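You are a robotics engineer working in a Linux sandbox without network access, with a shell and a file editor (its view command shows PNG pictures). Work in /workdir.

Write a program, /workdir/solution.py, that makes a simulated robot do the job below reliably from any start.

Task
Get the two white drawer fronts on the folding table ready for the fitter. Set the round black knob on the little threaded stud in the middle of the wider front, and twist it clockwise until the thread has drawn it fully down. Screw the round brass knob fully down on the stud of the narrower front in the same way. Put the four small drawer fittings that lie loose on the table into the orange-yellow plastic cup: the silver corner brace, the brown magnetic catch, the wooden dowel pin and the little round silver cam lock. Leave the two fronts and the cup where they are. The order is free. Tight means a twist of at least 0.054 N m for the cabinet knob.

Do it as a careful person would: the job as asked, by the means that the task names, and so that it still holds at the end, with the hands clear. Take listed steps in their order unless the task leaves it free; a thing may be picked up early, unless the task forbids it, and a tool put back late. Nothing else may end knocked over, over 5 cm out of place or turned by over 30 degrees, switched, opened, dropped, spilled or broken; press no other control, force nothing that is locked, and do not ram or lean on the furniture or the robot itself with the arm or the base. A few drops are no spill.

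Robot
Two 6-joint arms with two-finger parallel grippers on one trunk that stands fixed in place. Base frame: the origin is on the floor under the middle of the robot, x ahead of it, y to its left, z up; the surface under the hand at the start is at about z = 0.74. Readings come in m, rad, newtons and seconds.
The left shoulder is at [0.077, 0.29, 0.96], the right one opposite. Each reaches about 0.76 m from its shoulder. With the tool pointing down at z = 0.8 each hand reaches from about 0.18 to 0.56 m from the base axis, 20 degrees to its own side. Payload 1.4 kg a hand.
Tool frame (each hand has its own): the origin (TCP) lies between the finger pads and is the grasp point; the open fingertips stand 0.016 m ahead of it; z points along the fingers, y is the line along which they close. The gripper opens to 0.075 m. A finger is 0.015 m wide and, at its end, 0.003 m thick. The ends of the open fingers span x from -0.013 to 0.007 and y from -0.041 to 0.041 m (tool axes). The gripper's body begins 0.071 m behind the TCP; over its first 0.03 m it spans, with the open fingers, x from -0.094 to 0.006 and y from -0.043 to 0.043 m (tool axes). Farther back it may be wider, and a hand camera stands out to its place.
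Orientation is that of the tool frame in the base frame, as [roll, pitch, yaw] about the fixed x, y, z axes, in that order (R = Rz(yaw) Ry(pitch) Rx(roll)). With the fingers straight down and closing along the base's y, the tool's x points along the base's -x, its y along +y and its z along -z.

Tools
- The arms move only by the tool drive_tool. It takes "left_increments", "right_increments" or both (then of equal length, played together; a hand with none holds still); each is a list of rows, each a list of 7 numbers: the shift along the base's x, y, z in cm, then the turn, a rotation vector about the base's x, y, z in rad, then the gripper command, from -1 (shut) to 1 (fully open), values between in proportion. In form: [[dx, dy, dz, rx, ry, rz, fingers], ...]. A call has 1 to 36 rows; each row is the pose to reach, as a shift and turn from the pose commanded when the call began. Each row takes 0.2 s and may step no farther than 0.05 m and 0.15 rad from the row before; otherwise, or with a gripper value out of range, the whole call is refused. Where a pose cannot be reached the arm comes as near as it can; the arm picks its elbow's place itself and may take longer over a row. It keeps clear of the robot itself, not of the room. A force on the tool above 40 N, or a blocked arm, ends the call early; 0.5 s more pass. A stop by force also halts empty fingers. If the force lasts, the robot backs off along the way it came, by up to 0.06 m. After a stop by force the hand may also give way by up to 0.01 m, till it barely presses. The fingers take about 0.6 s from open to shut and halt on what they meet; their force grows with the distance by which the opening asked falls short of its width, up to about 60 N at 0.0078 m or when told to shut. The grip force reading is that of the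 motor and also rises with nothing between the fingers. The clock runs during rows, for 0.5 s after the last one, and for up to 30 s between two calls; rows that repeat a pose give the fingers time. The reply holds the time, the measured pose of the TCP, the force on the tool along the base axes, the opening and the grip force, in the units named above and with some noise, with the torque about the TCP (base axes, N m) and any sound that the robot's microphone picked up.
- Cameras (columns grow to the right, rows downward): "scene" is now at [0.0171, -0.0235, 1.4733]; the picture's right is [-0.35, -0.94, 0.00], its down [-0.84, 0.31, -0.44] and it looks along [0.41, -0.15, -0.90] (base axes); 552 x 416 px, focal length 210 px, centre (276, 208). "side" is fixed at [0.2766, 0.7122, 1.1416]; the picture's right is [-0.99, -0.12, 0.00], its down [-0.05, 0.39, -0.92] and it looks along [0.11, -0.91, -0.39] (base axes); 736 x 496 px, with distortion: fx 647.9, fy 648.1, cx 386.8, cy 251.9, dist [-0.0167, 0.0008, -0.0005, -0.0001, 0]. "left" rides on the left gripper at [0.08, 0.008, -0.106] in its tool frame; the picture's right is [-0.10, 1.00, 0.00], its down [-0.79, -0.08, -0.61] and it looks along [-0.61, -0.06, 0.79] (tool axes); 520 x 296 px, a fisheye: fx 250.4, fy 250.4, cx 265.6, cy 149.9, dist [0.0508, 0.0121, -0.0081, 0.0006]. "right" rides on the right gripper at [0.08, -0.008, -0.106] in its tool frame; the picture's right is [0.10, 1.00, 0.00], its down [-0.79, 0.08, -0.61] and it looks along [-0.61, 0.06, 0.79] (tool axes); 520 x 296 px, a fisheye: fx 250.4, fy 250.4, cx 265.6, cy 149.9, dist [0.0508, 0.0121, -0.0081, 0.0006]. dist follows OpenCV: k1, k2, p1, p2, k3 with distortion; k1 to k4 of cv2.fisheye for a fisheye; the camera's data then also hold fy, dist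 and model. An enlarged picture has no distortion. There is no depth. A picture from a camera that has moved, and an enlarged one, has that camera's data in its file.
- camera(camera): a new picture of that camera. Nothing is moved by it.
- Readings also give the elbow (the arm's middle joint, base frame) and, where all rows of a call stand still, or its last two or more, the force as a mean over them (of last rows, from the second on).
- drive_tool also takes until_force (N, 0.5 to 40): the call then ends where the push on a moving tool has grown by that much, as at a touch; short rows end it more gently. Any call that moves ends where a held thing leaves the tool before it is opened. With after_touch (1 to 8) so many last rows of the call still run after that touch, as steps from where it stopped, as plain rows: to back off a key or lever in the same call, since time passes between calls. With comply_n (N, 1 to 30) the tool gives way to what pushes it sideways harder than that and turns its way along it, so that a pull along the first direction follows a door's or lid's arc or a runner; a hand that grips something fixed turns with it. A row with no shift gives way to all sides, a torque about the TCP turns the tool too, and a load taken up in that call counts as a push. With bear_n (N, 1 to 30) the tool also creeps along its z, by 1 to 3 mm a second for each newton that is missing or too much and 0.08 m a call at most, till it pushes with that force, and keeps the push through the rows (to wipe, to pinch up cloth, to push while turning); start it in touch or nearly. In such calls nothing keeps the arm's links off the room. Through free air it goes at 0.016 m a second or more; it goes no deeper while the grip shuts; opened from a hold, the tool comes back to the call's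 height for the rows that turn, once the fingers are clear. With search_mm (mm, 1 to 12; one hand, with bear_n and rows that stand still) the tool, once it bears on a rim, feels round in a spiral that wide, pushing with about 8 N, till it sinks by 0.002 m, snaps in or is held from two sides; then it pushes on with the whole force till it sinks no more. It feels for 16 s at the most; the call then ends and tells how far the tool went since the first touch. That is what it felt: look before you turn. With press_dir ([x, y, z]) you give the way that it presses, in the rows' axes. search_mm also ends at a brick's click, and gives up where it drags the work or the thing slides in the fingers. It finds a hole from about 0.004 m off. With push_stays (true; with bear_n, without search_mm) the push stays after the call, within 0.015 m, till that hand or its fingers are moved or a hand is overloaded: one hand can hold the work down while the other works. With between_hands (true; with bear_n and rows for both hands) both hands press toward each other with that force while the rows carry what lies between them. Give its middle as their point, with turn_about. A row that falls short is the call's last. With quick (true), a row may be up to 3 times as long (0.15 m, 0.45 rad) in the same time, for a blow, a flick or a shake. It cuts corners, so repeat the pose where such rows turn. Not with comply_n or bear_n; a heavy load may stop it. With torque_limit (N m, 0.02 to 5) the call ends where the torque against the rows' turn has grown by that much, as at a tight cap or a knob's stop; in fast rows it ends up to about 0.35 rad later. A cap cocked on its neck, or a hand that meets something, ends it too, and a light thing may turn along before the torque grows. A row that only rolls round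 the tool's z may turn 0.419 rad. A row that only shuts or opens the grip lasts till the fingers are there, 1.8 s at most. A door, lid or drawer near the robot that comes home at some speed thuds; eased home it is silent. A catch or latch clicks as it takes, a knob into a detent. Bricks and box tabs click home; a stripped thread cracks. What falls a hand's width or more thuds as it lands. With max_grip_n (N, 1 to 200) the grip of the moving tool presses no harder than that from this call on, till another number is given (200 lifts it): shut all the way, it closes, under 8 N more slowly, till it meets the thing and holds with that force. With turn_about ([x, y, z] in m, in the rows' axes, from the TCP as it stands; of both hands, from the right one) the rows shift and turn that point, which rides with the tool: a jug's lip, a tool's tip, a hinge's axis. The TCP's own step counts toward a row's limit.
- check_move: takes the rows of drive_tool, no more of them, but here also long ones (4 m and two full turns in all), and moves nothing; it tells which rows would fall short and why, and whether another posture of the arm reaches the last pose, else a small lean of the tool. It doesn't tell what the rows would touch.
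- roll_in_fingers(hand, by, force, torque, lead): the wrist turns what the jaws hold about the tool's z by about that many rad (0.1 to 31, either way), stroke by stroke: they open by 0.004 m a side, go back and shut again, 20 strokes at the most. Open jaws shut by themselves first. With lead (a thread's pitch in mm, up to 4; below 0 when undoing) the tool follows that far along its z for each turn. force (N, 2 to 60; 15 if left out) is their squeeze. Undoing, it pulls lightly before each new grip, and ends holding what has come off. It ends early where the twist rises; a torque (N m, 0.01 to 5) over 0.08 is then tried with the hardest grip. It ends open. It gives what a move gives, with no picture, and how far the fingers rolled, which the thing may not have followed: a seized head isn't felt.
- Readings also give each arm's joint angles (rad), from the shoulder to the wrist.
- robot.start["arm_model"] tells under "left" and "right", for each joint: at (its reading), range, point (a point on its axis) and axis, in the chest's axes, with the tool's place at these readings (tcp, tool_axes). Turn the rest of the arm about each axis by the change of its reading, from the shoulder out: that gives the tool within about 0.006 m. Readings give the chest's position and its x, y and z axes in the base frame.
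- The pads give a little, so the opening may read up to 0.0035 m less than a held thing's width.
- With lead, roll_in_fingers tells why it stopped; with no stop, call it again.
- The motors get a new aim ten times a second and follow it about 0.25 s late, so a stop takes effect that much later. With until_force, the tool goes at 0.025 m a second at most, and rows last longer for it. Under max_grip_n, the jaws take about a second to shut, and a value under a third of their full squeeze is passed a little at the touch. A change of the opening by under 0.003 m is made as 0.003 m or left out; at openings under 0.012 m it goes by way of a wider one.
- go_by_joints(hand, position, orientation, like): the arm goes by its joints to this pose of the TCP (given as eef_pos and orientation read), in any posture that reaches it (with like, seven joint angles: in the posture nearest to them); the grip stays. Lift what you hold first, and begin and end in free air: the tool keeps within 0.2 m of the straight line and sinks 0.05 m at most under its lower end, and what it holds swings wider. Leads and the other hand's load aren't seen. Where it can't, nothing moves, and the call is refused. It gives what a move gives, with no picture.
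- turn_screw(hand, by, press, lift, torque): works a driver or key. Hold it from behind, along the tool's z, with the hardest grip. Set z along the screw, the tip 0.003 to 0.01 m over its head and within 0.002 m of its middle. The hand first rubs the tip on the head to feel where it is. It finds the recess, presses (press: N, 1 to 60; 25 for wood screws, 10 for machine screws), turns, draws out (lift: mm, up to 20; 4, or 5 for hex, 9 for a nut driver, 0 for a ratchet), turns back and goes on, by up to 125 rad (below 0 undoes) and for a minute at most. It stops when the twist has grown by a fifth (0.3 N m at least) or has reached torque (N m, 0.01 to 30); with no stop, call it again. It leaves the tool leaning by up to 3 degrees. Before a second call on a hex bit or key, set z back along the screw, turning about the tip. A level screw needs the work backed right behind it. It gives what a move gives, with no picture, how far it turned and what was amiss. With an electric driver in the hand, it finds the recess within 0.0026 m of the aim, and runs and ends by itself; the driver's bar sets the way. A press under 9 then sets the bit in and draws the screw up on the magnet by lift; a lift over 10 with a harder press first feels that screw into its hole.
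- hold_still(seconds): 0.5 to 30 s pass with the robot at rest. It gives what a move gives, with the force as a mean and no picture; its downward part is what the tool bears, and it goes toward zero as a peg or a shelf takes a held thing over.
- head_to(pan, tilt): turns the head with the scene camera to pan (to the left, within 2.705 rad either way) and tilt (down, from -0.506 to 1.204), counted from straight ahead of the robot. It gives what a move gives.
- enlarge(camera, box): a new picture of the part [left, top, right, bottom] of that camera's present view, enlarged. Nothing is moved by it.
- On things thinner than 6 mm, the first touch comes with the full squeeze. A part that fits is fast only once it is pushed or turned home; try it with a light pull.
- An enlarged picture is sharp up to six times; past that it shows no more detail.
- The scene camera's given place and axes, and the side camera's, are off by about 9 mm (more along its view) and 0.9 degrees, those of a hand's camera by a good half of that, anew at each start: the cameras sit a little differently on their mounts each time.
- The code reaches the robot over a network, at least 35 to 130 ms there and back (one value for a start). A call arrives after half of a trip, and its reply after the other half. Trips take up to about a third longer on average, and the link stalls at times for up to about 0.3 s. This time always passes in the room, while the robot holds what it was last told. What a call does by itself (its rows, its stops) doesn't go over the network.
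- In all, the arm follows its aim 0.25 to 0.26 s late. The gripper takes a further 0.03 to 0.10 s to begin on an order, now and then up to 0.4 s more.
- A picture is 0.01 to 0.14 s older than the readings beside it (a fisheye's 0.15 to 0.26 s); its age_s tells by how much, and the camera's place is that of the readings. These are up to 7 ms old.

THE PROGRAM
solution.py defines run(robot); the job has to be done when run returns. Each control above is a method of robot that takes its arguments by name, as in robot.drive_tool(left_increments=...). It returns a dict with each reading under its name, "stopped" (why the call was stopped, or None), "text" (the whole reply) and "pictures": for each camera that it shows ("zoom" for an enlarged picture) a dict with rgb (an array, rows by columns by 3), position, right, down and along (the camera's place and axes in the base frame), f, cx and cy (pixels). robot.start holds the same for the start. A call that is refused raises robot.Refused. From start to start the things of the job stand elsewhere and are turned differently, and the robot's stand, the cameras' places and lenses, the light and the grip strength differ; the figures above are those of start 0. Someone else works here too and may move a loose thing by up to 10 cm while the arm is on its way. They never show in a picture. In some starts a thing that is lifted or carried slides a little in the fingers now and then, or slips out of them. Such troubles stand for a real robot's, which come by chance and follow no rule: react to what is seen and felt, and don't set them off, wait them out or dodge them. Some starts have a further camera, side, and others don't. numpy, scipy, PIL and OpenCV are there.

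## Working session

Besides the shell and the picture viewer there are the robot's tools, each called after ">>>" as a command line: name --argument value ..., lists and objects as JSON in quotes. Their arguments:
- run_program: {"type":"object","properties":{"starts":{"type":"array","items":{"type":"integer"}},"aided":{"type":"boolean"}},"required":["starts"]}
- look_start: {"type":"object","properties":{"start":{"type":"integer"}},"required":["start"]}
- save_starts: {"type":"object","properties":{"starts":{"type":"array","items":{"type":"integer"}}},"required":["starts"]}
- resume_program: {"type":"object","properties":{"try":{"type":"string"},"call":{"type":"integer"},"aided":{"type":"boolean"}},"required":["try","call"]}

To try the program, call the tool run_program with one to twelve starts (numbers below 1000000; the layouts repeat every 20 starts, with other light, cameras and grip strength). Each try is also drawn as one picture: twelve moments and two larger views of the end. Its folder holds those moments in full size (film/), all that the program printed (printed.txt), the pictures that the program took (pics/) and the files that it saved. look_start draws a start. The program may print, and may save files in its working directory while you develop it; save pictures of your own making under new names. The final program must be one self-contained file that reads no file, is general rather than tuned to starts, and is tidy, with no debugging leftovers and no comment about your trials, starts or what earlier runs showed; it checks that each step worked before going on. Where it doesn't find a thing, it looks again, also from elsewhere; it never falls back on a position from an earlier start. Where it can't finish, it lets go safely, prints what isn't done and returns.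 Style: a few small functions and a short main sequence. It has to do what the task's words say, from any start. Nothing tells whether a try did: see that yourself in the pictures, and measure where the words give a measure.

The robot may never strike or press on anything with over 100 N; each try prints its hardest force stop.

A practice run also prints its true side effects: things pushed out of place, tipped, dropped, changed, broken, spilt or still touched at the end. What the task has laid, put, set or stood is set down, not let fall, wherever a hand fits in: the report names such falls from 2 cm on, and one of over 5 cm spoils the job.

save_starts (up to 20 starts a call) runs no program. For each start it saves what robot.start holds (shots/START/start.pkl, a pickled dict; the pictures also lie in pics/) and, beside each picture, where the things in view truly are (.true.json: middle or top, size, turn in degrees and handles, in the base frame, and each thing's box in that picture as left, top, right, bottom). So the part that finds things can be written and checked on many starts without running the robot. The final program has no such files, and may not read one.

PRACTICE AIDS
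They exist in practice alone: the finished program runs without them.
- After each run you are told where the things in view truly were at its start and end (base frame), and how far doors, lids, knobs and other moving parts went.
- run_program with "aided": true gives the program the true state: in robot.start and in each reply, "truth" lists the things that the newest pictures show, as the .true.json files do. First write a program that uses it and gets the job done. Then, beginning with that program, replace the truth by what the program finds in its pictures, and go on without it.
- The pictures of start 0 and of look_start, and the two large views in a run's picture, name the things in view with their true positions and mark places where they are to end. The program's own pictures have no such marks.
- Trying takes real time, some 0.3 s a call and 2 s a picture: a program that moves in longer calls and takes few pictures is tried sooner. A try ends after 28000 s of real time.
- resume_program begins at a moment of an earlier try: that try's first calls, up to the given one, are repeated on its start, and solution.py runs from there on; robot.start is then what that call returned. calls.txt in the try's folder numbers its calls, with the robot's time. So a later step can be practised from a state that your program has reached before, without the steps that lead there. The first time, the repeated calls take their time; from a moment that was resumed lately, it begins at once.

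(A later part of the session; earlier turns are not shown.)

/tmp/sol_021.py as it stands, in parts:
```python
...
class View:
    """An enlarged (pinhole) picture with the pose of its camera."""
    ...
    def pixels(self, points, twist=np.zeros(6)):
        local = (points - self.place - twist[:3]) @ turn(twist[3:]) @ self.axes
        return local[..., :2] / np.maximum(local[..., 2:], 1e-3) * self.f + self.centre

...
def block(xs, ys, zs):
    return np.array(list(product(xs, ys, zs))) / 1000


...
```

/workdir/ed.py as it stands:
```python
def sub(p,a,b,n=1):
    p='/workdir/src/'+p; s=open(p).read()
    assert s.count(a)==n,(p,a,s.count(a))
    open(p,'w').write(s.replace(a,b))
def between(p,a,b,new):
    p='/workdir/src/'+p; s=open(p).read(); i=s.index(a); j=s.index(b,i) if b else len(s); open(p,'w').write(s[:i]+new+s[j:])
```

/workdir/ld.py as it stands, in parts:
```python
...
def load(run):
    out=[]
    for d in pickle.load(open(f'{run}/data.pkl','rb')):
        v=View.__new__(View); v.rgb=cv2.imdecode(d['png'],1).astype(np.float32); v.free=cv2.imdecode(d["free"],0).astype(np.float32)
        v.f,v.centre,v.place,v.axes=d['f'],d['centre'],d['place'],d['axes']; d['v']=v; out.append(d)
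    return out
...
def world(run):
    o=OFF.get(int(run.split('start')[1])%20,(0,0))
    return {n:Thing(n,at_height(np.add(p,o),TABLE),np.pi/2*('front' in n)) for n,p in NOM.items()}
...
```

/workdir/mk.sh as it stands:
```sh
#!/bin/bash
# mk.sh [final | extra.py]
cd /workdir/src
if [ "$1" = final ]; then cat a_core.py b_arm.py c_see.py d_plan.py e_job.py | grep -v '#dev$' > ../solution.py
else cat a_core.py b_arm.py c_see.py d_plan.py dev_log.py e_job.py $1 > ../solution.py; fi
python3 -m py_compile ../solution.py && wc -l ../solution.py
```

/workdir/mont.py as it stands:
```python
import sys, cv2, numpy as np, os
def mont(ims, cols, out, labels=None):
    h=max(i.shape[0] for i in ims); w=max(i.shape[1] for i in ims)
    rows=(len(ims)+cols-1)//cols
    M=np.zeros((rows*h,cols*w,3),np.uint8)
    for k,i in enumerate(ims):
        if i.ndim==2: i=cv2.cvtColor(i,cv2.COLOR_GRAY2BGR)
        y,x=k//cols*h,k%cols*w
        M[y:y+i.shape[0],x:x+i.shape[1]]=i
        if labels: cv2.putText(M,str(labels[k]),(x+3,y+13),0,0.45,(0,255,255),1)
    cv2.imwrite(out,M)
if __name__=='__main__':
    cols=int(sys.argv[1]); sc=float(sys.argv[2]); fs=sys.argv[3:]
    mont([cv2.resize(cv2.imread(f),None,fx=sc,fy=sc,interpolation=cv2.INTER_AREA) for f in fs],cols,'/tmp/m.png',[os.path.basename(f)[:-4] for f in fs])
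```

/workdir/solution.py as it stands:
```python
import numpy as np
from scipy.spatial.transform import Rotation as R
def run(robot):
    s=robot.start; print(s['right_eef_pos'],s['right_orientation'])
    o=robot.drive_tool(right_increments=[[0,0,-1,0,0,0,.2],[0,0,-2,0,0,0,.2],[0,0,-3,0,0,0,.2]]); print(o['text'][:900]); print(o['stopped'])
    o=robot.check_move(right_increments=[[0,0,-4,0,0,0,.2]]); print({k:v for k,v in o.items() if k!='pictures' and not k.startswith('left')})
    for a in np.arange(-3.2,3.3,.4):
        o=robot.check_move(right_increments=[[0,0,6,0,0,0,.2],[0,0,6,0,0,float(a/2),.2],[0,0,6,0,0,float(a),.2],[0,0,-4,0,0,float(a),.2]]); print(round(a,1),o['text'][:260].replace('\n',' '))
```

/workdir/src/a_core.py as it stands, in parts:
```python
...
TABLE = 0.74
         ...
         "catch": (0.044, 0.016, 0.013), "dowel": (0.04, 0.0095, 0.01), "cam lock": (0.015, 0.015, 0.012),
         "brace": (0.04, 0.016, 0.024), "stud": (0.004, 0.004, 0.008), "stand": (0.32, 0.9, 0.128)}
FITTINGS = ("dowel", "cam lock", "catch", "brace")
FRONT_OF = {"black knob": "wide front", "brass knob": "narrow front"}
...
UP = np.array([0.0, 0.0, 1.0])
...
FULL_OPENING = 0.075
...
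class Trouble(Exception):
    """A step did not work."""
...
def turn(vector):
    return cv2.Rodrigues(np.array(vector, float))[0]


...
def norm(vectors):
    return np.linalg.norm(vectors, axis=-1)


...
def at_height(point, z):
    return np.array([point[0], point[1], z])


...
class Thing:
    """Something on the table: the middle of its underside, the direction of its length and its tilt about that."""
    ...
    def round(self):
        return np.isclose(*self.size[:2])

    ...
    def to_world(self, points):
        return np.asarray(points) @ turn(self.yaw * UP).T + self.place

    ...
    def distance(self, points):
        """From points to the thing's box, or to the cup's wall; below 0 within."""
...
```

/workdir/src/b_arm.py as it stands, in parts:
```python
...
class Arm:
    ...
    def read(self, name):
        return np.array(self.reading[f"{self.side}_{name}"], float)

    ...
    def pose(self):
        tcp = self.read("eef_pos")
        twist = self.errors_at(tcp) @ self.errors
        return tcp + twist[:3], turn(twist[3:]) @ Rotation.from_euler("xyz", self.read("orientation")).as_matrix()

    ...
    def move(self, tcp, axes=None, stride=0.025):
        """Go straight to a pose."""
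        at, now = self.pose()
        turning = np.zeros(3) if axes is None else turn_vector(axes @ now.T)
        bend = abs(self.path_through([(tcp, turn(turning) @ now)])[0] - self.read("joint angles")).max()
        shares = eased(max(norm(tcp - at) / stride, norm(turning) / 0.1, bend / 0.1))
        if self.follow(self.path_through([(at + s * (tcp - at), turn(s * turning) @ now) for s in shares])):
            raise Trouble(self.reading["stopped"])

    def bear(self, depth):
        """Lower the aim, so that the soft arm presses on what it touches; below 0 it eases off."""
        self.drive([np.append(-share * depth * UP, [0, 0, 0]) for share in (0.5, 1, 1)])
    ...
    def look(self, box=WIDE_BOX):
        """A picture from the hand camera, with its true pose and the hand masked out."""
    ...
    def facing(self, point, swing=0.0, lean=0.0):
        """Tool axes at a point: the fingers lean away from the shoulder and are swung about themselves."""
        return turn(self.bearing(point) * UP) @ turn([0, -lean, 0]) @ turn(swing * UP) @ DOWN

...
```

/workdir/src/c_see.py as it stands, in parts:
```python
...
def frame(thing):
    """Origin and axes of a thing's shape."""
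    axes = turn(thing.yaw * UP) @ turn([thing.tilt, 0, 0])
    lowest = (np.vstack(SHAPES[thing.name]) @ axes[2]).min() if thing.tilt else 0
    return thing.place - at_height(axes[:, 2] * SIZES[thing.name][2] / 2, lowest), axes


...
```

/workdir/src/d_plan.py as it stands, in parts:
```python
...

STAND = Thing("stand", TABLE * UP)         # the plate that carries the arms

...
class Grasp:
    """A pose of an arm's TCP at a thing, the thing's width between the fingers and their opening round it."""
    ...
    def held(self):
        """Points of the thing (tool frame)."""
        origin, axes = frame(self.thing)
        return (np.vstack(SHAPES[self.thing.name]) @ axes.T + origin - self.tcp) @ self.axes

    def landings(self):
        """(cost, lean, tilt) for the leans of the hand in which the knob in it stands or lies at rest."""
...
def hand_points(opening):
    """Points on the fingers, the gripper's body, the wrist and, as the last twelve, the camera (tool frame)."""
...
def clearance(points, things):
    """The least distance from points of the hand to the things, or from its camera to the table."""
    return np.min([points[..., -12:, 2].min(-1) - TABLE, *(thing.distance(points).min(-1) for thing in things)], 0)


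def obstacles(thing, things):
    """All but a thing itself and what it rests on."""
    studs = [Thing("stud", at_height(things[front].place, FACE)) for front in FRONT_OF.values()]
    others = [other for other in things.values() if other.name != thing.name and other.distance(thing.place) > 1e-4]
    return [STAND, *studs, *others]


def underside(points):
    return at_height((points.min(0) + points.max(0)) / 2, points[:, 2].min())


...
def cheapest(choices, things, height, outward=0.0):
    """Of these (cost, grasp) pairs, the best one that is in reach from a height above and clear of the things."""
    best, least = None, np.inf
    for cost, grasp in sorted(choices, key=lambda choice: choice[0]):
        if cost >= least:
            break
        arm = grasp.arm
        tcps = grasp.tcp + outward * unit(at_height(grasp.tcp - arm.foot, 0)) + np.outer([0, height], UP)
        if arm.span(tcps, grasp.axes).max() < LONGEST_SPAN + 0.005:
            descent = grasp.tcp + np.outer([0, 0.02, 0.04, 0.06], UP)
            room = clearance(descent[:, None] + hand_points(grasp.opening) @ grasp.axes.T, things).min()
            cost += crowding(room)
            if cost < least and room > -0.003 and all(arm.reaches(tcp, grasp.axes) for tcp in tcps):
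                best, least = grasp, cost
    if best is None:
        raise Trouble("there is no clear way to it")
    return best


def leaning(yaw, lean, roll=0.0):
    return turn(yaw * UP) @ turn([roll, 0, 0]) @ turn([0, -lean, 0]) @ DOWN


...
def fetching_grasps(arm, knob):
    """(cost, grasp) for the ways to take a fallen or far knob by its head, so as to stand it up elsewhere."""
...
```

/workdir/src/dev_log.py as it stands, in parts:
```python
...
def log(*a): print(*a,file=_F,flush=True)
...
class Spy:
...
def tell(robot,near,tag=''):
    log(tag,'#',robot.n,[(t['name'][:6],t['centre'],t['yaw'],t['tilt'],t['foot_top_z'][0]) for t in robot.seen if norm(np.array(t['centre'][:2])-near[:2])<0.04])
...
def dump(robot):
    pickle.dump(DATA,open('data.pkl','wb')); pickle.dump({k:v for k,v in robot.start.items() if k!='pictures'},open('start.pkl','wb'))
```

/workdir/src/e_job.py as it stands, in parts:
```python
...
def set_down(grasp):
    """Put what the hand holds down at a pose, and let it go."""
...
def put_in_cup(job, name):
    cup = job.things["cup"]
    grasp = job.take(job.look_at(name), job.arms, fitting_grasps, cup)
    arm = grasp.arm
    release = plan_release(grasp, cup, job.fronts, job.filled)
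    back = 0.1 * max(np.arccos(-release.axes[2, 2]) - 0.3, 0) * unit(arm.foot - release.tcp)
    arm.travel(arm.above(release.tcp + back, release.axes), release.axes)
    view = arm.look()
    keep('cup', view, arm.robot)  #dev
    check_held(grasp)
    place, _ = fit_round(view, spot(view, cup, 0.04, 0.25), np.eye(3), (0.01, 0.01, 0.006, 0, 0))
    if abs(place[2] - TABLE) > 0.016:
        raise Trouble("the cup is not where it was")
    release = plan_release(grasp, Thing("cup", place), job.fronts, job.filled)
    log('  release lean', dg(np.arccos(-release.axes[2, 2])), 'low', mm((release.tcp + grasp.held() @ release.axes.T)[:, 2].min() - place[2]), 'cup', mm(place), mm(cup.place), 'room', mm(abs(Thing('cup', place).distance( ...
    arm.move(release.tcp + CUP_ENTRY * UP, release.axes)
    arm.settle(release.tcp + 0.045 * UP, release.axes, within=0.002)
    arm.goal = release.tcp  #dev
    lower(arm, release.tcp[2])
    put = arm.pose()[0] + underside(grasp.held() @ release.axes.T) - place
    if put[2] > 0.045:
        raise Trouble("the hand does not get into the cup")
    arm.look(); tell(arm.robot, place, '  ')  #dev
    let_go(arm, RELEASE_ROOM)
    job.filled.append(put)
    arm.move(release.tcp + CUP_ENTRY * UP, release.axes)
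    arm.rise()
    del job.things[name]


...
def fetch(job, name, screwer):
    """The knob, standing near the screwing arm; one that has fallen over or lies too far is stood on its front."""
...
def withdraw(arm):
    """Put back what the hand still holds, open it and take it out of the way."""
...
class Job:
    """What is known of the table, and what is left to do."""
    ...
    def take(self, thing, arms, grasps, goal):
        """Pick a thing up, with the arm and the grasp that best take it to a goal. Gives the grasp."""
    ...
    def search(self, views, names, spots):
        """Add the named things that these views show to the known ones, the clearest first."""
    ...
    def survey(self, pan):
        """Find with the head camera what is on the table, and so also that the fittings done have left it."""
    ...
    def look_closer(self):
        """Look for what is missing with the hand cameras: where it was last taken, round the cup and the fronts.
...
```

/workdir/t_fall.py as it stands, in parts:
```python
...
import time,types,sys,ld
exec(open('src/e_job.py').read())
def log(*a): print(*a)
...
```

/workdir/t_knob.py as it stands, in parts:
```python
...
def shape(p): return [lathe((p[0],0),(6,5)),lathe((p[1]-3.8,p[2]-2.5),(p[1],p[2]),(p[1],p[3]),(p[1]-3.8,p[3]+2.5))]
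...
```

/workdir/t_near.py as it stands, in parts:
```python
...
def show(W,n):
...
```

```bash
cd /workdir && cp /tmp/sol_021.py solution.py; head -c 1500 runs/022_start199/printed.txt; ls runs/022_start199/film runs/021_start199/film; cat > t_x.py <<'EOF'
from ld import *
import json
ims=[]
for st in (16,19,0):
  for cam in ('side','scene'):
    f=f'shots/{st}/pics/000_{cam}.png'
    if not os.path.exists(f): continue
    j=json.load(open(f[:-3]+'json')); im=cv2.imread(f); j['rgb']=im
    if 'f' not in j: j['f']=j['fx']
    v=View(j); P=block((-160,160),(-450,450),(740,868))
    im=cv2.resize(im,(980,int(980*im.shape[0]/im.shape[1]))); k=980/j['rgb'].shape[1]
    for a,b in (((.16,-.45,.868),(.16,.45,.868)),((.16,-.45,.74),(.16,.45,.74))):
        u=v.pixels(np.linspace(a,b,60))*k
        for p in u: cv2.circle(im,(int(p[0]),int(p[1])),1,(0,255,0),-1)
    ims.append(cv2.resize(im,(980,700)))
mont(ims[:2],2,'/tmp/m.png',['']*2)
EOF
python3 t_x.py
```

```text
[0.2115, -0.2077, 0.8102] [3.129, -0.007, -1.798]
time: 358.6
left_eef_pos: [0.2471, 0.4728, 0.9743]
left_orientation: [3.123, 0.005, -3.117]
left_force: [-0.3, 0.1, -1.5]
left_wrist_torque: [0.03, 0.01, 0.01]
left_width: 0.0237
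left_gripper_force: 0.1
left_joint angles: [-0.639, 0.051, 0.0, 1.796, 1.279, 1.583, -0.614]
left_elbow: [0.0871, 0.32, 1.224]
right_eef_pos: [0.2115, -0.2077, 0.8101]
right_orientation: [3.129, -0.007, -1.798]
right_force: [0.5, -1.0, 1.6]
right_wrist_torque: [-0.06, 0.04, 0.0]
right_width: 0.0455
right_gripper_force: 0.0
right_joint angles: [0.693, 0.042, 0.0, 2.529, 0.585, 1.566, -0.649]
right_elbow: [0.0839, -0.2799, 1.224]
right hand out of reach, approached as far as the arm can: row 1 (row 1: the arm would meet the robot's body; short by 0.01 m and 0.0 rad)
right joints allow a turn about the tool's z of: [2.793, -0.175]
chest position: [-0.0001, 0.0001, 0.9598]
chest axes: [[1.0, 0.0, 0.0], [0.0, 1.0, 0.
None
{'stopped': None, 'text': "right hand would fall short: row 1 (row 1: the arm would meet the robot's body; short by 0.04 m and 0.0 rad; no clear posture reaches the last pose from here; it does with the tool turned by [-0.262, 0.052, 0.0] rad about the base axes)", 'right hand would fall short': "row 1 (row 1: the arm would meet the robot's body; short by 0.04 m and 0.0 rad; no clear posture reaches the last pose from here; it does with the tool turned by [-0.262, 0.052, 0.0] rad about the base axes)", 'truth': [{'name': 'deep drawer fronruns/021_start199/film:
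00_0s.png
01_58s.png
02_82s.png
03_119s.png
04_169s.png
05_219s.png
06_309s.png
07_381s.png
08_565s.png
09_778s.png
10_869s.png
11_988s.png

runs/022_start199/film:
00_0s.png
01_41s.png
02_58s.png
03_82s.png
04_100s.png
05_119s.png
06_143s.png
07_169s.png
08_207s.png
09_264s.png
10_309s.png
11_360s.png
```

View /tmp/m.png

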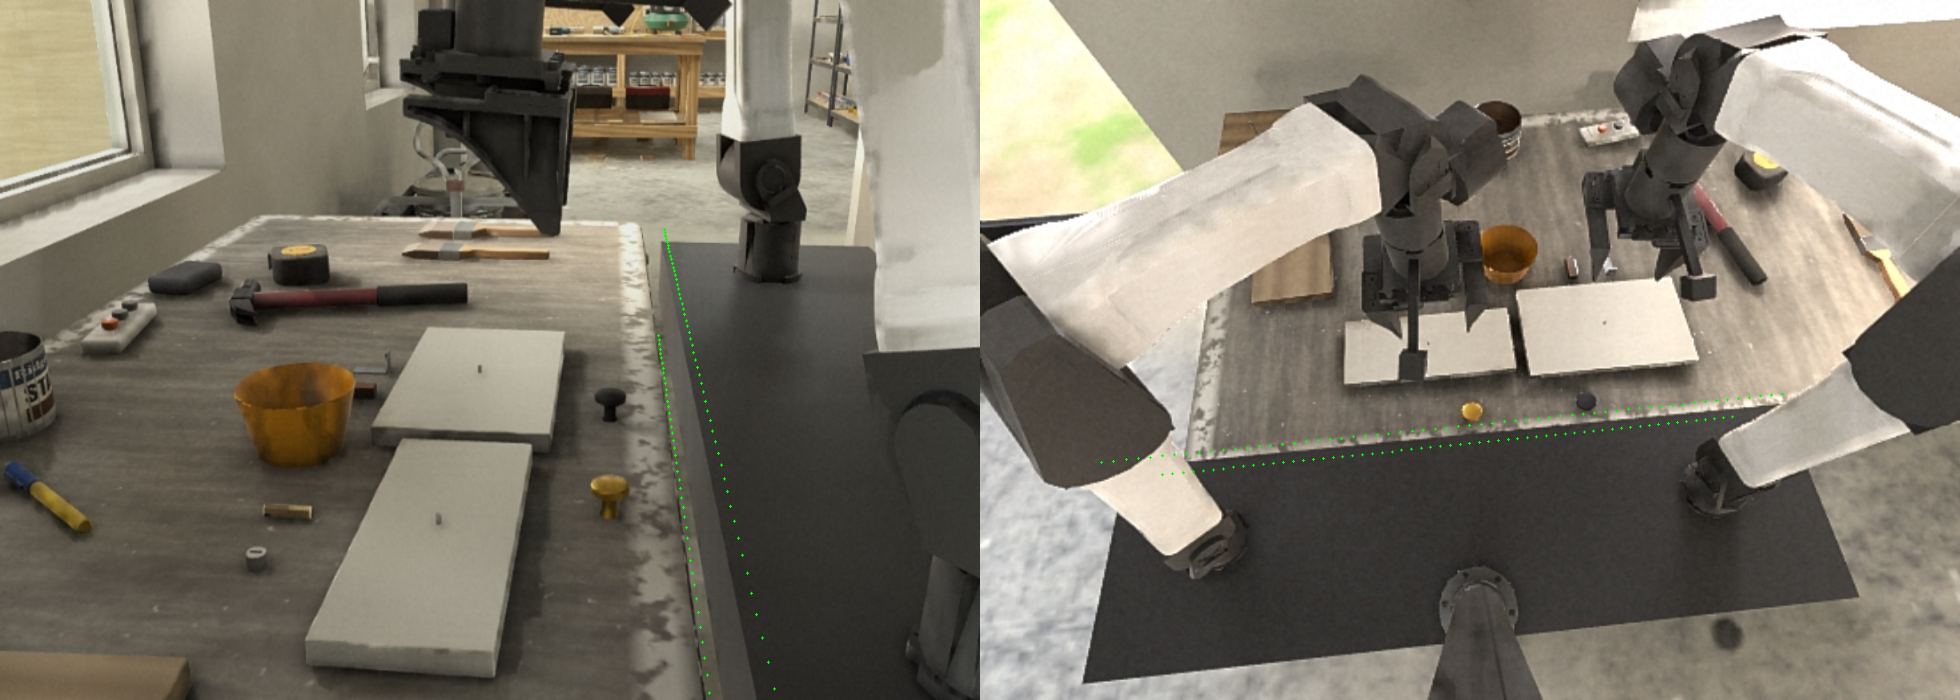

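```bash
cd /workdir && cat > solution.py <<'EOF'
import numpy as np, re, pickle
from scipy.spatial.transform import Rotation as R
def run(robot):
    s=robot.start; p=np.array(s['right_eef_pos']); A=R.from_euler('xyz',s['right_orientation']); D=R.from_matrix(np.diag([-1.,1,-1])); out=[]
    def row(q,B,g): return [*map(float,(np.array(q)-p)*100),*map(float,(B*A.inv()).as_rotvec()),g]
    for z,lean,g in ((.77,0,.2),(.77,0,1),(.77,0,-1),(.755,0,.2),(.79,0,.2),(.76,-.3,.2),(.76,.3,.2)):
        L=[]
        for a in np.arange(-1.2,2.3,.3):
            B=R.from_rotvec([0,0,a])*R.from_rotvec([0,-lean,0])*D
            o=robot.check_move(right_increments=[row((.36,-.12,.92),R.from_rotvec([0,0,a/2])*D,g),row((.36,-.12,.92),B,g),row((.36,-.12,z),B,g),row((.13,-.12,z),B,g)])
            t=o['text']; m=re.search(r"short: row 4 \(row 4: (.*?); short by ([\d.]+) m",t)
            x=.13 if 'every' in t else .13+float(m.group(2)) if m and 'body' in m.group(1) else np.nan
            L.append(round(x*1000) if x==x else -1); out.append((z,lean,g,a,x))
        print(z,lean,g,L)
    pickle.dump(out,open('lim.pkl','wb'))
EOF
```

```text
(no output)
```

>>> run_program --starts '[0]' --aided true

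```text
start 0: the program ran to its end; ended at 6 s after 84 calls; force stops 0; side effects: none; picture: runs/023_start0/film.png
truly, at the start (base frame, m): deep drawer front middle [0.41, -0.16, 0.749], turned 90.0 degrees; small drawer front middle [0.4, 0.14, 0.749], turned 90.0 degrees; corner brace middle [0.54, -0.2, 0.746], turned 0.0 degrees; parts cup middle [0.56, -0.01, 0.77], turned 0.0 degrees; magnetic catch middle [0.54, -0.13, 0.746], turned 0.0 degrees; dowel pin middle [0.53, 0.11, 0.745], turned 0.0 degrees; cam lock middle [0.53, 0.18, 0.746], turned 0.0 degrees; cabinet knob middle [0.27, 0.08, 0.754], turned 0.0 degrees; cabinet knob middle [0.27, -0.1, 0.754], turned 0.0 degrees
truly, at the end (base frame, m): deep drawer front middle [0.41, -0.16, 0.749], turned 90.0 degrees; small drawer front middle [0.4, 0.14, 0.749], turned 90.0 degrees; corner brace middle [0.54, -0.2, 0.746], turned 0.0 degrees; parts cup middle [0.56, -0.01, 0.77], turned 0.0 degrees; magnetic catch middle [0.54, -0.13, 0.746], turned 0.0 degrees; dowel pin middle [0.53, 0.11, 0.745], turned 0.0 degrees; cam lock middle [0.53, 0.18, 0.746], turned 0.0 degrees; cabinet knob middle [0.27, 0.08, 0.754], turned 0.0 degrees; cabinet knob middle [0.27, -0.1, 0.754], turned 0.0 degrees
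0.77 0 0.2 [223, 215, 204, 189, 171, 191, 204, 218, 224, 226, 246, 264]
0.77 0 1 [223, 215, 204, 189, 171, 191, 204, 218, 224, 226, 246, 264]
0.77 0 -1 [223, 215, 204, 189, 171, 191, 204, 218, 224, 226, 246, 264]
0.755 0 0.2 [222, 214, 205, 189, 172, 189, 205, 216, 224, 227, 247, 265]
0.79 0 0.2 [223, 215, 204, 189, 171, 191, 204, 218, 224, 226, 246, 264]
0.76 -0.3 0.2 [218, 205, 191, 175, 161, 175, -1, -1, 216, 227, 250, 274]
0.76 0.3 0.2 [-1, 260, 285, 296, 299, 292, 275, 246, 231, 228, 242, 255]
```

```bash
cd /workdir && cat > /tmp/e1.py <<'EOF'
import sys; sys.path.insert(0,'/workdir')
from ed import *
sub('a_core.py','"stand": (0.32, 0.9, 0.128)','"stand": (0.33, 0.9, 0.108)')
sub('d_plan.py','''STAND = Thing("stand", TABLE * UP)         # the plate that carries the arms''','''STAND = Thing("stand", TABLE * UP)         # the plate that carries the arms; they keep room for an open hand from it''')
sub('d_plan.py','    return [STAND, *studs, *others]','    return studs + others')
sub('d_plan.py','''            room = clearance(descent[:, None] + hand_points(grasp.opening) @ grasp.axes.T, things).min()
''','''            room = min(clearance(descent[:, None] + hand_points(grasp.opening) @ grasp.axes.T, things).min(),
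                       STAND.distance(grasp.tcp + hand_points(FULL_OPENING) @ grasp.axes.T).min() - 0.004)
''')
sub('b_arm.py','''for s in shares])):
            raise Trouble(self.reading["stopped"])
''','''for s in shares])):
            raise Trouble(self.reading["stopped"])
        if norm(self.pose()[0] - tcp) > 0.025:
            raise Trouble("the hand does not get to its place")
''')
sub('e_job.py','if put[2] > 0.045:','if put[2] > 0.042:')
EOF
python3 /tmp/e1.py; cat > t_x.py <<'EOF'
from t_near import *
L=pickle.load(open('runs/023_start0/lim.pkl','rb'))
for key in sorted({l[:3] for l in L if l[2]==.2}):
    row=[]
    for z,lean,g,a,x in L:
        if (z,lean,g)==key and x==x:
            xs=np.arange(.15,.33,.001); d=STAND.distance(np.array([[v,-.12,z] for v in xs])[:,None]+hand_points(FULL_OPENING)@leaning(a,lean).T).min(1)
            row.append(round((xs[np.argmax(d>0)]-x)*1000))
    print(key,row)
for st in (0,7,16,4):
    W=world(f'start{st}')
    for n in FRONT_OF: print(st,show(W,n)[1])
EOF
python3 t_x.py; cat t_fetch.py | head -40
```

```text
(0.755, 0, 0.2) [3, 4, 1, 1, 1, 1, 1, 2, 1, 0, -1, 0]
(0.76, -0.3, 0.2) [2, 3, 7, 13, 16, 13, 4, -1, 0, 0]
(0.76, 0.3, 0.2) [12, 11, 12, 8, 16, 21, 26, 8, 0, -4, -7]
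(0.77, 0, 0.2) [2, 3, 2, 1, 2, -1, 2, 0, 1, 1, 0, 1]
(0.79, 0, 0.2) [2, 3, 2, 1, 2, -1, 2, 0, 1, 1, -5, -11]
0 black knob right z [0. 0.] y [-0.69  0.72  0.  ] at [0. 0.] open 60 clr 19.7 wide front 0.0s
0 brass knob left  z [0. 0.] y [0.72 0.69 0.  ] at [0. 0.] open 60 clr 32.0 narrow front 0.0s
7 black knob right z [0. 0.] y [-0.43  0.9   0.  ] at [0. 0.] open 60 clr 24.7 wide front 0.0s
7 brass knob left  z [0. 0.] y [0.84 0.55 0.  ] at [0. 0.] open 60 clr 31.3 narrow front 0.0s
16 black knob right z [0. 0.] y [-0.53  0.85  0.  ] at [0. 0.] open 60 clr 22.8 wide front 0.0s
16 brass knob left  z [0. 0.] y [0.49 0.87 0.  ] at [0. 0.] open 60 clr 35.8 narrow front 0.0s
4 black knob right z [0. 0.] y [-0.36  0.93  0.  ] at [0. 0.] open 60 clr 26.2 wide front 0.0s
4 brass knob left  z [0. 0.] y [0.78 0.63 0.  ] at [0. 0.] open 60 clr 31.5 narrow front 0.0s
from ld import *
import time,types,sys,collections
r=types.SimpleNamespace(start=pickle.load(open('shots/0/start.pkl','rb'))); arms=[Arm(r,'left'),Arm(r,'right')]
rng=np.random.default_rng(int(sys.argv[1])); N=0; C=collections.defaultdict(list); t0=time.time()
while N<int(sys.argv[2]):
    st=rng.integers(20); W=world(f'start{st}'); n=str(rng.choice(list(FRONT_OF))); a=rng.uniform(0,7); tilt=rng.choice([68,68,68,102,180])
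    k=W[n]=Thing(n,W[n].place+rng.uniform(0,.14)*np.array([np.cos(a),np.sin(a),0]),rng.uniform(0,7),np.radians(tilt))
    pts=np.vstack(SHAPES[n])@frame(k)[1].T+frame(k)[0]
    if any(o is not k and o.distance(pts).min()<.001 for o in W.values()) or k.place[0]<.17: continue
    N+=1; fr=W[FRONT_OF[n]]; scr=min(arms,key=lambda a:norm(fr.place-a.foot)); out=f'{st} {n} {tilt} {mm(k.place)[:2]} {dg(k.yaw)}:'; cm=1; ok=False
    try:
        for rounds in range(5):
            k=W[n]
            if not k.tilt and norm((k.place-scr.foot)[:2])<0.47: ok=True; break
            g=plan_grasp(arms,fetching_grasps,k,fr.place,W); c=clearance(g.tcp+hand_points(g.opening)@g.axes.T,obstacles(k,W))
            out+=f" | {g.arm.side} {dg(np.arctan2(-g.axes[2,0],-g.axes[2,2]))} clr {mm(c)}"
            p=plan_landing(g,fr,scr,W); c2=clearance(p.tcp+hand_points(g.opening)@p.axes.T,obstacles(p.thing,W)); cm=min(cm,c,c2)
            ax=p.axes@g.axes.T@frame(k)[1][:,2]; assert ax@frame(p.thing)[1][:,2]>np.cos(.21)
            out+=f" -> {dg(np.arctan2(-p.axes[2,0],-p.axes[2,2]))} t{dg(p.thing.tilt)} clr {mm(c2)}"; W[n]=p.thing
    except Trouble as e: out+=str(e)
    C[tilt].append(rounds if ok else 9)
    if not ok or cm<.003: print('ok ' if ok else 'BAD',out)
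for k,v in C.items(): print(k,collections.Counter(v))
print(time.time()-t0)
```

```bash
cd /workdir; time python3 t_fetch.py 1 150 | cut -c1-210
```

```text
ok  2 brass knob 68 [320.6  53.1] 220.4: | right -11.5 clr -2.2 -> 51.6 t0.0 clr 13.7
ok  18 black knob 68 [301.2 -34.8] 46.5: | right 34.4 clr -2.4 -> -33.6 t0.0 clr 74.6
BAD 5 brass knob 68 [320.1 105.5] 118.4:there is no clear way to it
BAD 16 black knob 102 [ 208.3 -252.1] 202.1:there is no clear way to it
BAD 18 brass knob 102 [200.4 172.4] 24.8:there is no clear way to it
BAD 3 black knob 180 [ 182.2 -110.6] 247.2:there is no clear way to it
BAD 16 brass knob 68 [207.3 -52.6] 160.1:there is no clear way to it
ok  16 black knob 102 [ 246.7 -144.2] 176.2: | right 17.2 clr -1.0 -> 51.2 t68.0 clr 18.7 | right -17.2 clr 69.5 -> 50.8 t0.0 clr 23.2
ok  2 brass knob 68 [316.  113.4] 120.2: | left 5.7 clr -2.3 -> 5.7 t68.0 clr 34.4 | left -17.2 clr 35.7 -> 50.8 t0.0 clr 25.8
BAD 3 brass knob 68 [173.8  -6.9] 0.8:there is no clear way to it
ok  16 black knob 68 [ 233.  -238.1] 386.2: | right -17.2 clr 1.3 -> 50.8 t0.0 clr 28.9
BAD 13 black knob 102 [210.9 -89.4] 168.2:there is no clear way to it
BAD 5 black knob 102 [300.1 -31.9] 145.6:there is no clear way to it
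BAD 10 brass knob 68 [206.1  13.5] 349.6:there is no clear way to it
BAD 10 brass knob 68 [176.7  53.4] 132.1:there is no clear way to it
ok  14 brass knob 68 [370.7 -68.6] 90.6: | right 5.7 clr -2.2 -> 5.7 t68.0 clr 40.6 | right -17.2 clr 25.9 -> 50.8 t0.0 clr 31.3
ok  13 black knob 68 [ 344.7 -148.2] 329.9: | right 28.6 clr 2.6 -> -39.4 t0.0 clr 14.0
BAD 10 brass knob 68 [212.6  10. ] 349.3:there is no clear way to it
BAD 16 brass knob 68 [171.2 -32.2] 217.5:there is no clear way to it
BAD 3 brass knob 102 [203.4 121.9] 363.3:there is no clear way to it
BAD 1 brass knob 68 [368.9  84.8] 119.0:there is no clear way to it
BAD 19 black knob 68 [ 205.9 -191.6] 210.4:there is no clear way to it
BAD 18 brass knob 68 [321.4  77.7] 100.9:there is no clear way to it
ok  19 brass knob 102 [260.4  34.2] 143.6: | left 28.6 clr -1.4 -> -5.4 t68.0 clr 53.1 | left -17.2 clr 68.7 -> 50.8 t0.0 clr 31.3
ok  10 black knob 68 [ 288.4 -187.4] 155.3: | left 28.6 clr 2.6 -> -39.4 t0.0 clr 28.2
BAD 16 brass knob 68 [264.6  23.6] 44.0:there is no clear way to it
ok  11 brass knob 102 [415.5 199.8] 328.5: | left -17.2 clr 0.5 -> 16.8 t68.0 clr 48.8 | left -17.2 clr 32.8 -> 50.8 t0.0 clr 31.3
BAD 19 black knob 68 [ 212.5 -329.4] 17.9:there is no clear way to it
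BAD 16 brass knob 68 [205.3  -7.6] 185.5:there is no clear way to it
68 Counter({1: 54, 2: 18, 9: 13, 3: 1})
180 Counter({3: 37, 9: 1})
102 Counter({2: 20, 9: 5, 3: 1})
22.733358144760132
real	0m23.101s
user	0m23.245s
sys	0m0.049s
```

```bash
cd /workdir && cp src/d_plan.py /tmp/d_plan.bak && python3 - <<'EOF'
from ed import *
between('d_plan.py','def fetching_grasps','def plan_grasp','''def fetching_grasps(arm, knob):
    """(cost, grasp) for the ways to take a fallen or far knob by its head, so as to stand it up elsewhere."""
    origin, knob_axes = frame(knob)
    head = origin + 0.022 * knob_axes[:, 2]
    ways = product(np.arange(0, 4, 0.25), [0]) if knob.round else product((1, 3), (0, -0.3, 0.3, -0.6, 0.6))
    for (quarter, skew), lean, room in product(ways, np.linspace(*LEANS, 17)[1:], (0.026, 0.014)):
        axes = leaning(knob.yaw + quarter * np.pi / 2 + skew, lean)
        height = -(TIP_CORNERS @ axes[2]).min()
        tcp = head + axes[:, 2] * (knob.place[2] + height - head[2]) / axes[2, 2]
        grasp = Grasp(arm, knob, tcp, axes, KNOB_WIDTH, KNOB_WIDTH + room)
        cost = 6 * abs(skew) + abs(lean) / 2 + 3 * max(lean - 0.6, 0) + 20 * (0.026 - room)
        yield cost + min(grasp.landings(), default=[np.inf])[0], grasp


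''')
EOF
sed -i 's/; assert ax@.*$//' t_fetch.py; time python3 t_fetch.py 1 150 | cut -c1-210
```

```text
ok  18 black knob 68 [301.2 -34.8] 46.5: | right 17.2 clr 2.9 -> -40.1 t0.0 clr 61.9
ok  16 black knob 102 [ 246.7 -144.2] 176.2: | right 17.2 clr -1.0 -> 51.2 t68.0 clr 18.7 | right -17.2 clr 69.5 -> 50.8 t0.0 clr 23.2
BAD 3 brass knob 68 [173.8  -6.9] 0.8:there is no clear way to it
ok  16 black knob 68 [ 233.  -238.1] 386.2: | right -17.2 clr 1.3 -> 50.8 t0.0 clr 28.9
ok  14 brass knob 68 [370.7 -68.6] 90.6: | right 5.7 clr -2.2 -> 5.7 t68.0 clr 40.6 | right -17.2 clr 25.9 -> 50.8 t0.0 clr 31.3
ok  13 black knob 68 [ 344.7 -148.2] 329.9: | right 28.6 clr 2.6 -> -39.4 t0.0 clr 14.0
BAD 16 brass knob 68 [171.2 -32.2] 217.5:there is no clear way to it
BAD 3 brass knob 102 [203.4 121.9] 363.3:there is no clear way to it
ok  1 brass knob 68 [368.9  84.8] 119.0: | right -34.4 clr -0.8 -> -30.3 t68.0 clr 17.6 | left 28.6 clr 30.9 -> -39.4 t0.0 clr 14.9
ok  18 brass knob 68 [321.4  77.7] 100.9: | right -5.7 clr 0.5 -> -4.8 t68.0 clr 24.1 | right -17.2 clr 24.5 -> 50.8 t0.0 clr 13.6
ok  10 black knob 68 [ 288.4 -187.4] 155.3: | left 28.6 clr 2.6 -> -39.4 t0.0 clr 28.2
ok  16 brass knob 68 [264.6  23.6] 44.0: | right 22.9 clr 0.6 -> -40.1 t0.0 clr 22.1
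68 Counter({1: 59, 2: 24, 9: 2, 3: 1})
180 Counter({3: 38})
102 Counter({2: 24, 3: 1, 9: 1})
48.97674632072449
real	0m49.352s
user	0m49.466s
sys	0m0.066s
```

```bash
cd /workdir && cat > src/dev_skew.py <<'EOF'


_fg=fetching_grasps; WANT=[0]
def fetching_grasps(arm,knob):
    for c,g in _fg(arm,knob):
        sk=0 if knob.round else np.arcsin(abs(g.axes[:,1]@turn(knob.yaw*UP)[:,1]))
        yield c-6*sk+(0 if knob.round else 10*abs(sk-WANT[0])),g
_close=close_on
def close_on(g):
    try: _close(g)
    finally: g.arm.look(); tell(g.arm.robot,g.tcp,'  closed w %.4f'%g.arm.read('width'))
def run(robot):
    robot=Spy(robot); job=Job(robot); job.to_do=list(FRONT_OF); rng=np.random.default_rng(int(abs(robot.start['left_eef_pos'][0])*1e5))
    job.survey(0)
    for name,want in (('black knob',.3),('brass knob',.6),('black knob',.6),('brass knob',.3)):
        try:
            log('==',name,want)
            front=job.things[FRONT_OF[name]]; arm=min(job.arms,key=lambda a:norm(front.place-a.foot)); WANT[0]=0
            g=job.take(fetch(job,name,arm),[arm],screwing_grasps,front)
            p=at_height(front.place+[-.13,0,0],TABLE) if front.place[0]>.45 else front.to_world([-.06*np.sign(front.place[1])*np.sign(np.sin(front.yaw)),0,.019])
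            ax=arm.facing(p,rng.uniform(-1.4,1.4),.7); tcp=p-underside(g.held()@ax.T)
            set_down(replace(g,tcp=tcp,axes=ax)); robot.hold_still(seconds=3)
            job.failures[name]=1; job.survey(0); job.look_closer(); WANT[0]=want; log('-- fallen')
            job.things[name]=fetch(job,name,arm); log('OK'); print('ok',name,want)
        except (Trouble,robot.Refused,KeyError) as e:
            print(name,want,repr(e)); log('TROUBLE',e)
            for a in job.arms: withdraw(a)
            job.survey(0); job.look_closer()
        dump(robot)
    for a in job.arms: withdraw(a)
EOF
./mk.sh dev_skew.py
```

```text
1476 ../solution.py
```

>>> run_program --starts '[161,172,174,178]' --aided true

```text
start 161: the program crashed; ended at 97 s after 49 calls; force stops 0; side effects: front knob1 tipped; front knob1 on the floor; picture: runs/024_start161/film.png
truly, at the start (base frame, m): deep drawer front middle [0.46, -0.11, 0.749], turned 90.0 degrees; small drawer front middle [0.45, 0.19, 0.749], turned 90.0 degrees; corner brace middle [0.59, -0.15, 0.746], turned 0.0 degrees; parts cup middle [0.61, 0.04, 0.77], turned 0.0 degrees; magnetic catch middle [0.59, -0.08, 0.746], turned 0.0 degrees; dowel pin middle [0.58, 0.16, 0.745], turned 0.0 degrees; cam lock middle [0.58, 0.23, 0.746], turned 0.0 degrees; cabinet knob middle [0.32, 0.13, 0.754], turned 0.0 degrees; cabinet knob middle [0.32, -0.05, 0.754], turned 0.0 degrees
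truly, at the end (base frame, m): deep drawer front middle [0.46, -0.11, 0.749], turned 90.0 degrees; small drawer front middle [0.45, 0.19, 0.749], turned 90.0 degrees; corner brace middle [0.59, -0.15, 0.746], turned 0.0 degrees; parts cup middle [0.61, 0.04, 0.77], turned 0.0 degrees; magnetic catch middle [0.59, -0.08, 0.746], turned 0.0 degrees; dowel pin middle [0.58, 0.16, 0.745], turned 0.0 degrees; cam lock middle [0.58, 0.23, 0.746], turned 0.0 degrees; cabinet knob middle [0.29, -0.154, 0.753], turned -127.0 degrees; cabinet knob middle [0.32, 0.13, 0.754], turned 0.0 degrees
black knob 0.3 Trouble('out of reach')
Traceback (most recent call last):
  File "solution.py", line 1468, in run
    set_down(replace(g,tcp=tcp,axes=ax)); robot.hold_still(seconds=3)
    ~~~~~~~~^^^^^^^^^^^^^^^^^^^^^^^^^^^^
  File "solution.py", line 1067, in set_down
    arm.move(grasp.tcp + 0.025 * UP, grasp.axes)
    ~~~~~~~~^^^^^^^^^^^^^^^^^^^^^^^^^^^^^^^^^^^^
  File "solution.py", line 353, in move
    bend = abs(self.path_through([(tcp, turn(turning) @ now)])[0] - self.read("joint angles")).max()
               ~~~~~~~~~~~~~~~~~^^^^^^^^^^^^^^^^^^^^^^^^^^^^^^
  File "solution.py", line 322, in path_through
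    raise Trouble("out of reach")
<run_path>.Trouble: out of reach

During handling of the above exception, another exception occurred:

Traceback (most recent call last):
  File "solution.py", line 1474, in run
    job.survey(0); job.look_closer()
    ~~~~~~~~~~^^^
  File "solution.py", line 1395, in survey
    arm.park()
    ~~~~~~~~^^
  File "solution.py", line 476, in park
    self.rise()
    ~~~~~~~~~^^
  File "solution.py", line 470, in rise
    self.move(self.above(tcp, axes), axes)
    ~~~~~~~~~^^^^^^^^^^^^^^^^^^^^^^^^^^^^^
  File "solution.py", line 353, in move
    bend = abs(self.path_through([(tcp, turn(turning) @ now)])[0] - self.read("joint angles")).max()
               ~~~~~~~~~~~~~~~~~^^^^^^^^^^^^^^^^^^^^^^^^^^^^^^
  File "solution.py", line 322, in path_through
    raise Trouble("out of reach")
<run_path>.Trouble: out of reach

start 172: the program ran to its end; ended at 748 s after 344 calls; force stops 0; side effects: front knob0 tipped; picture: runs/024_start172/film.png
truly, at the start (base frame, m): deep drawer front middle [0.51, -0.11, 0.749], turned 90.0 degrees; small drawer front middle [0.5, 0.19, 0.749], turned 90.0 degrees; corner brace middle [0.64, -0.15, 0.746], turned 0.0 degrees; parts cup middle [0.66, 0.04, 0.77], turned 0.0 degrees; magnetic catch middle [0.64, -0.08, 0.746], turned 0.0 degrees; dowel pin middle [0.63, 0.16, 0.745], turned 0.0 degrees; cam lock middle [0.63, 0.23, 0.746], turned 0.0 degrees; cabinet knob middle [0.37, 0.13, 0.754], turned 0.0 degrees; cabinet knob middle [0.37, -0.05, 0.754], turned 0.0 degrees
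truly, at the end (base frame, m): deep drawer front middle [0.51, -0.11, 0.749], turned 90.0 degrees; small drawer front middle [0.501, 0.193, 0.749], turned 90.0 degrees; corner brace middle [0.64, -0.15, 0.746], turned 0.0 degrees; parts cup middle [0.66, 0.04, 0.77], turned 0.0 degrees; magnetic catch middle [0.64, -0.08, 0.746], turned 0.0 degrees; dowel pin middle [0.63, 0.16, 0.745], turned 0.0 degrees; cam lock middle [0.63, 0.23, 0.746], turned 0.0 degrees; cabinet knob middle [0.422, 0.161, 0.753], turned 50.0 degrees; cabinet knob middle [0.489, -0.212, 0.773], turned -172.0 degrees
ok black knob 0.3
ok brass knob 0.6
ok black knob 0.6
brass knob 0.3 Trouble('the fingertips do not get down beside it')

start 174: the program crashed; ended at 582 s after 274 calls; force stops 0; side effects: front knob1 tipped; picture: runs/024_start174/film.png
truly, at the start (base frame, m): deep drawer front middle [0.46, -0.26, 0.749], turned 90.0 degrees; small drawer front middle [0.45, 0.04, 0.749], turned 90.0 degrees; corner brace middle [0.59, -0.3, 0.746], turned 0.0 degrees; parts cup middle [0.61, -0.11, 0.77], turned 0.0 degrees; magnetic catch middle [0.59, -0.23, 0.746], turned 0.0 degrees; dowel pin middle [0.58, 0.01, 0.745], turned 0.0 degrees; cam lock middle [0.58, 0.08, 0.746], turned 0.0 degrees; cabinet knob middle [0.32, -0.02, 0.754], turned 0.0 degrees; cabinet knob middle [0.32, -0.2, 0.754], turned 0.0 degrees
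truly, at the end (base frame, m): deep drawer front middle [0.46, -0.26, 0.749], turned 90.0 degrees; small drawer front middle [0.45, 0.04, 0.749], turned 90.0 degrees; corner brace middle [0.59, -0.3, 0.746], turned 0.0 degrees; parts cup middle [0.61, -0.11, 0.77], turned 0.0 degrees; magnetic catch middle [0.59, -0.23, 0.746], turned 0.0 degrees; dowel pin middle [0.58, 0.01, 0.745], turned 0.0 degrees; cam lock middle [0.58, 0.08, 0.746], turned 0.0 degrees; cabinet knob middle [0.422, 0.115, 0.773], turned 145.0 degrees; cabinet knob middle [0.484, -0.2, 0.772], turned -146.0 degrees; oak tread sample middle [0.7, 0.28, 0.75], turned 3.0 degrees; marker middle [0.791, 0.011, 0.746], turned -35.0 degrees
ok black knob 0.3
ok brass knob 0.6
black knob 0.6 Trouble('it is not in the fingers')
brass knob 0.3 Trouble('the front is not where it was')
Traceback (most recent call last):
  File "solution.py", line 1465, in run
    g=job.take(fetch(job,name,arm),[arm],screwing_grasps,front)
               ~~~~~^^^^^^^^^^^^^^
  File "solution.py", line 1143, in fetch
    knob = job.look_at(name)
  File "solution.py", line 1331, in look_at
    arm = self.ready(min(self.arms, key=lambda arm: norm(thing.place - arm.foot)))
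  File "solution.py", line 1323, in ready
    calibrate(arm, self.fronts)
    ~~~~~~~~~^^^^^^^^^^^^^^^^^^
  File "solution.py", line 1002, in calibrate
    arm.learn_errors(front, reach=24)
    ~~~~~~~~~~~~~~~~^^^^^^^^^^^^^^^^^
  File "solution.py", line 439, in learn_errors
    raise Trouble("the front is not where it was")
<run_path>.Trouble: the front is not where it was

During handling of the above exception, another exception occurred:

Traceback (most recent call last):
  File "solution.py", line 1474, in run
    job.survey(0); job.look_closer()
    ~~~~~~~~~~^^^
  File "solution.py", line 1395, in survey
    arm.park()
    ~~~~~~~~^^
  File "solution.py", line 477, in park
    self.travel(rest, DOWN)
    ~~~~~~~~~~~^^^^^^^^^^^^
  File "solution.py", line 368, in travel
    raise Trouble("out of reach")
<run_path>.Trouble: out of reach

start 178: the program ran to its end; ended at 1202 s after 615 calls; force stops 0; side effects: front knob1 tipped; picture: runs/024_start178/film.png
truly, at the start (base frame, m): deep drawer front middle [0.41, -0.16, 0.749], turned 90.0 degrees; small drawer front middle [0.4, 0.14, 0.749], turned 90.0 degrees; corner brace middle [0.54, -0.2, 0.746], turned 0.0 degrees; parts cup middle [0.56, -0.01, 0.77], turned 0.0 degrees; magnetic catch middle [0.54, -0.13, 0.746], turned 0.0 degrees; dowel pin middle [0.53, 0.11, 0.745], turned 0.0 degrees; cam lock middle [0.53, 0.18, 0.746], turned 0.0 degrees; cabinet knob middle [0.27, 0.08, 0.754], turned 0.0 degrees; cabinet knob middle [0.27, -0.1, 0.754], turned 0.0 degrees
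truly, at the end (base frame, m): deep drawer front middle [0.41, -0.16, 0.749], turned 90.0 degrees; small drawer front middle [0.4, 0.14, 0.749], turned 90.0 degrees; corner brace middle [0.54, -0.2, 0.746], turned 0.0 degrees; parts cup middle [0.56, -0.01, 0.77], turned 0.0 degrees; magnetic catch middle [0.54, -0.13, 0.746], turned 0.0 degrees; dowel pin middle [0.53, 0.11, 0.745], turned 0.0 degrees; cam lock middle [0.53, 0.18, 0.746], turned 0.0 degrees; cabinet knob middle [0.372, 0.21, 0.773], turned -155.0 degrees; cabinet knob middle [0.369, -0.131, 0.774], turned -52.0 degrees; sash brush middle [0.491, -0.7, 0.748], turned 0.0 degrees; claw hammer middle [0.62, -0.416, 0.754], turned 12.0 degrees
truly, parts that move: heat pump remote power button slides from 0 (shut) to 3 (open) mm: -0 at the start, -0 to -0 on the way, -0 at the end; heat pump remote warmer button slides from 0 (shut) to 3 (open) mm: -0 at the start, -0 to -0 on the way, -0 at the end
black knob 0.3 Trouble('stopped in row 6 (right hand): the held thing left the tool; the commanded pose is now the measured one')
brass knob 0.6 Trouble('it does not get to stand')
black knob 0.6 Trouble('stopped in row 6 (right hand): the held thing left the tool; the commanded pose is now the measured one')
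ok brass knob 0.3
```

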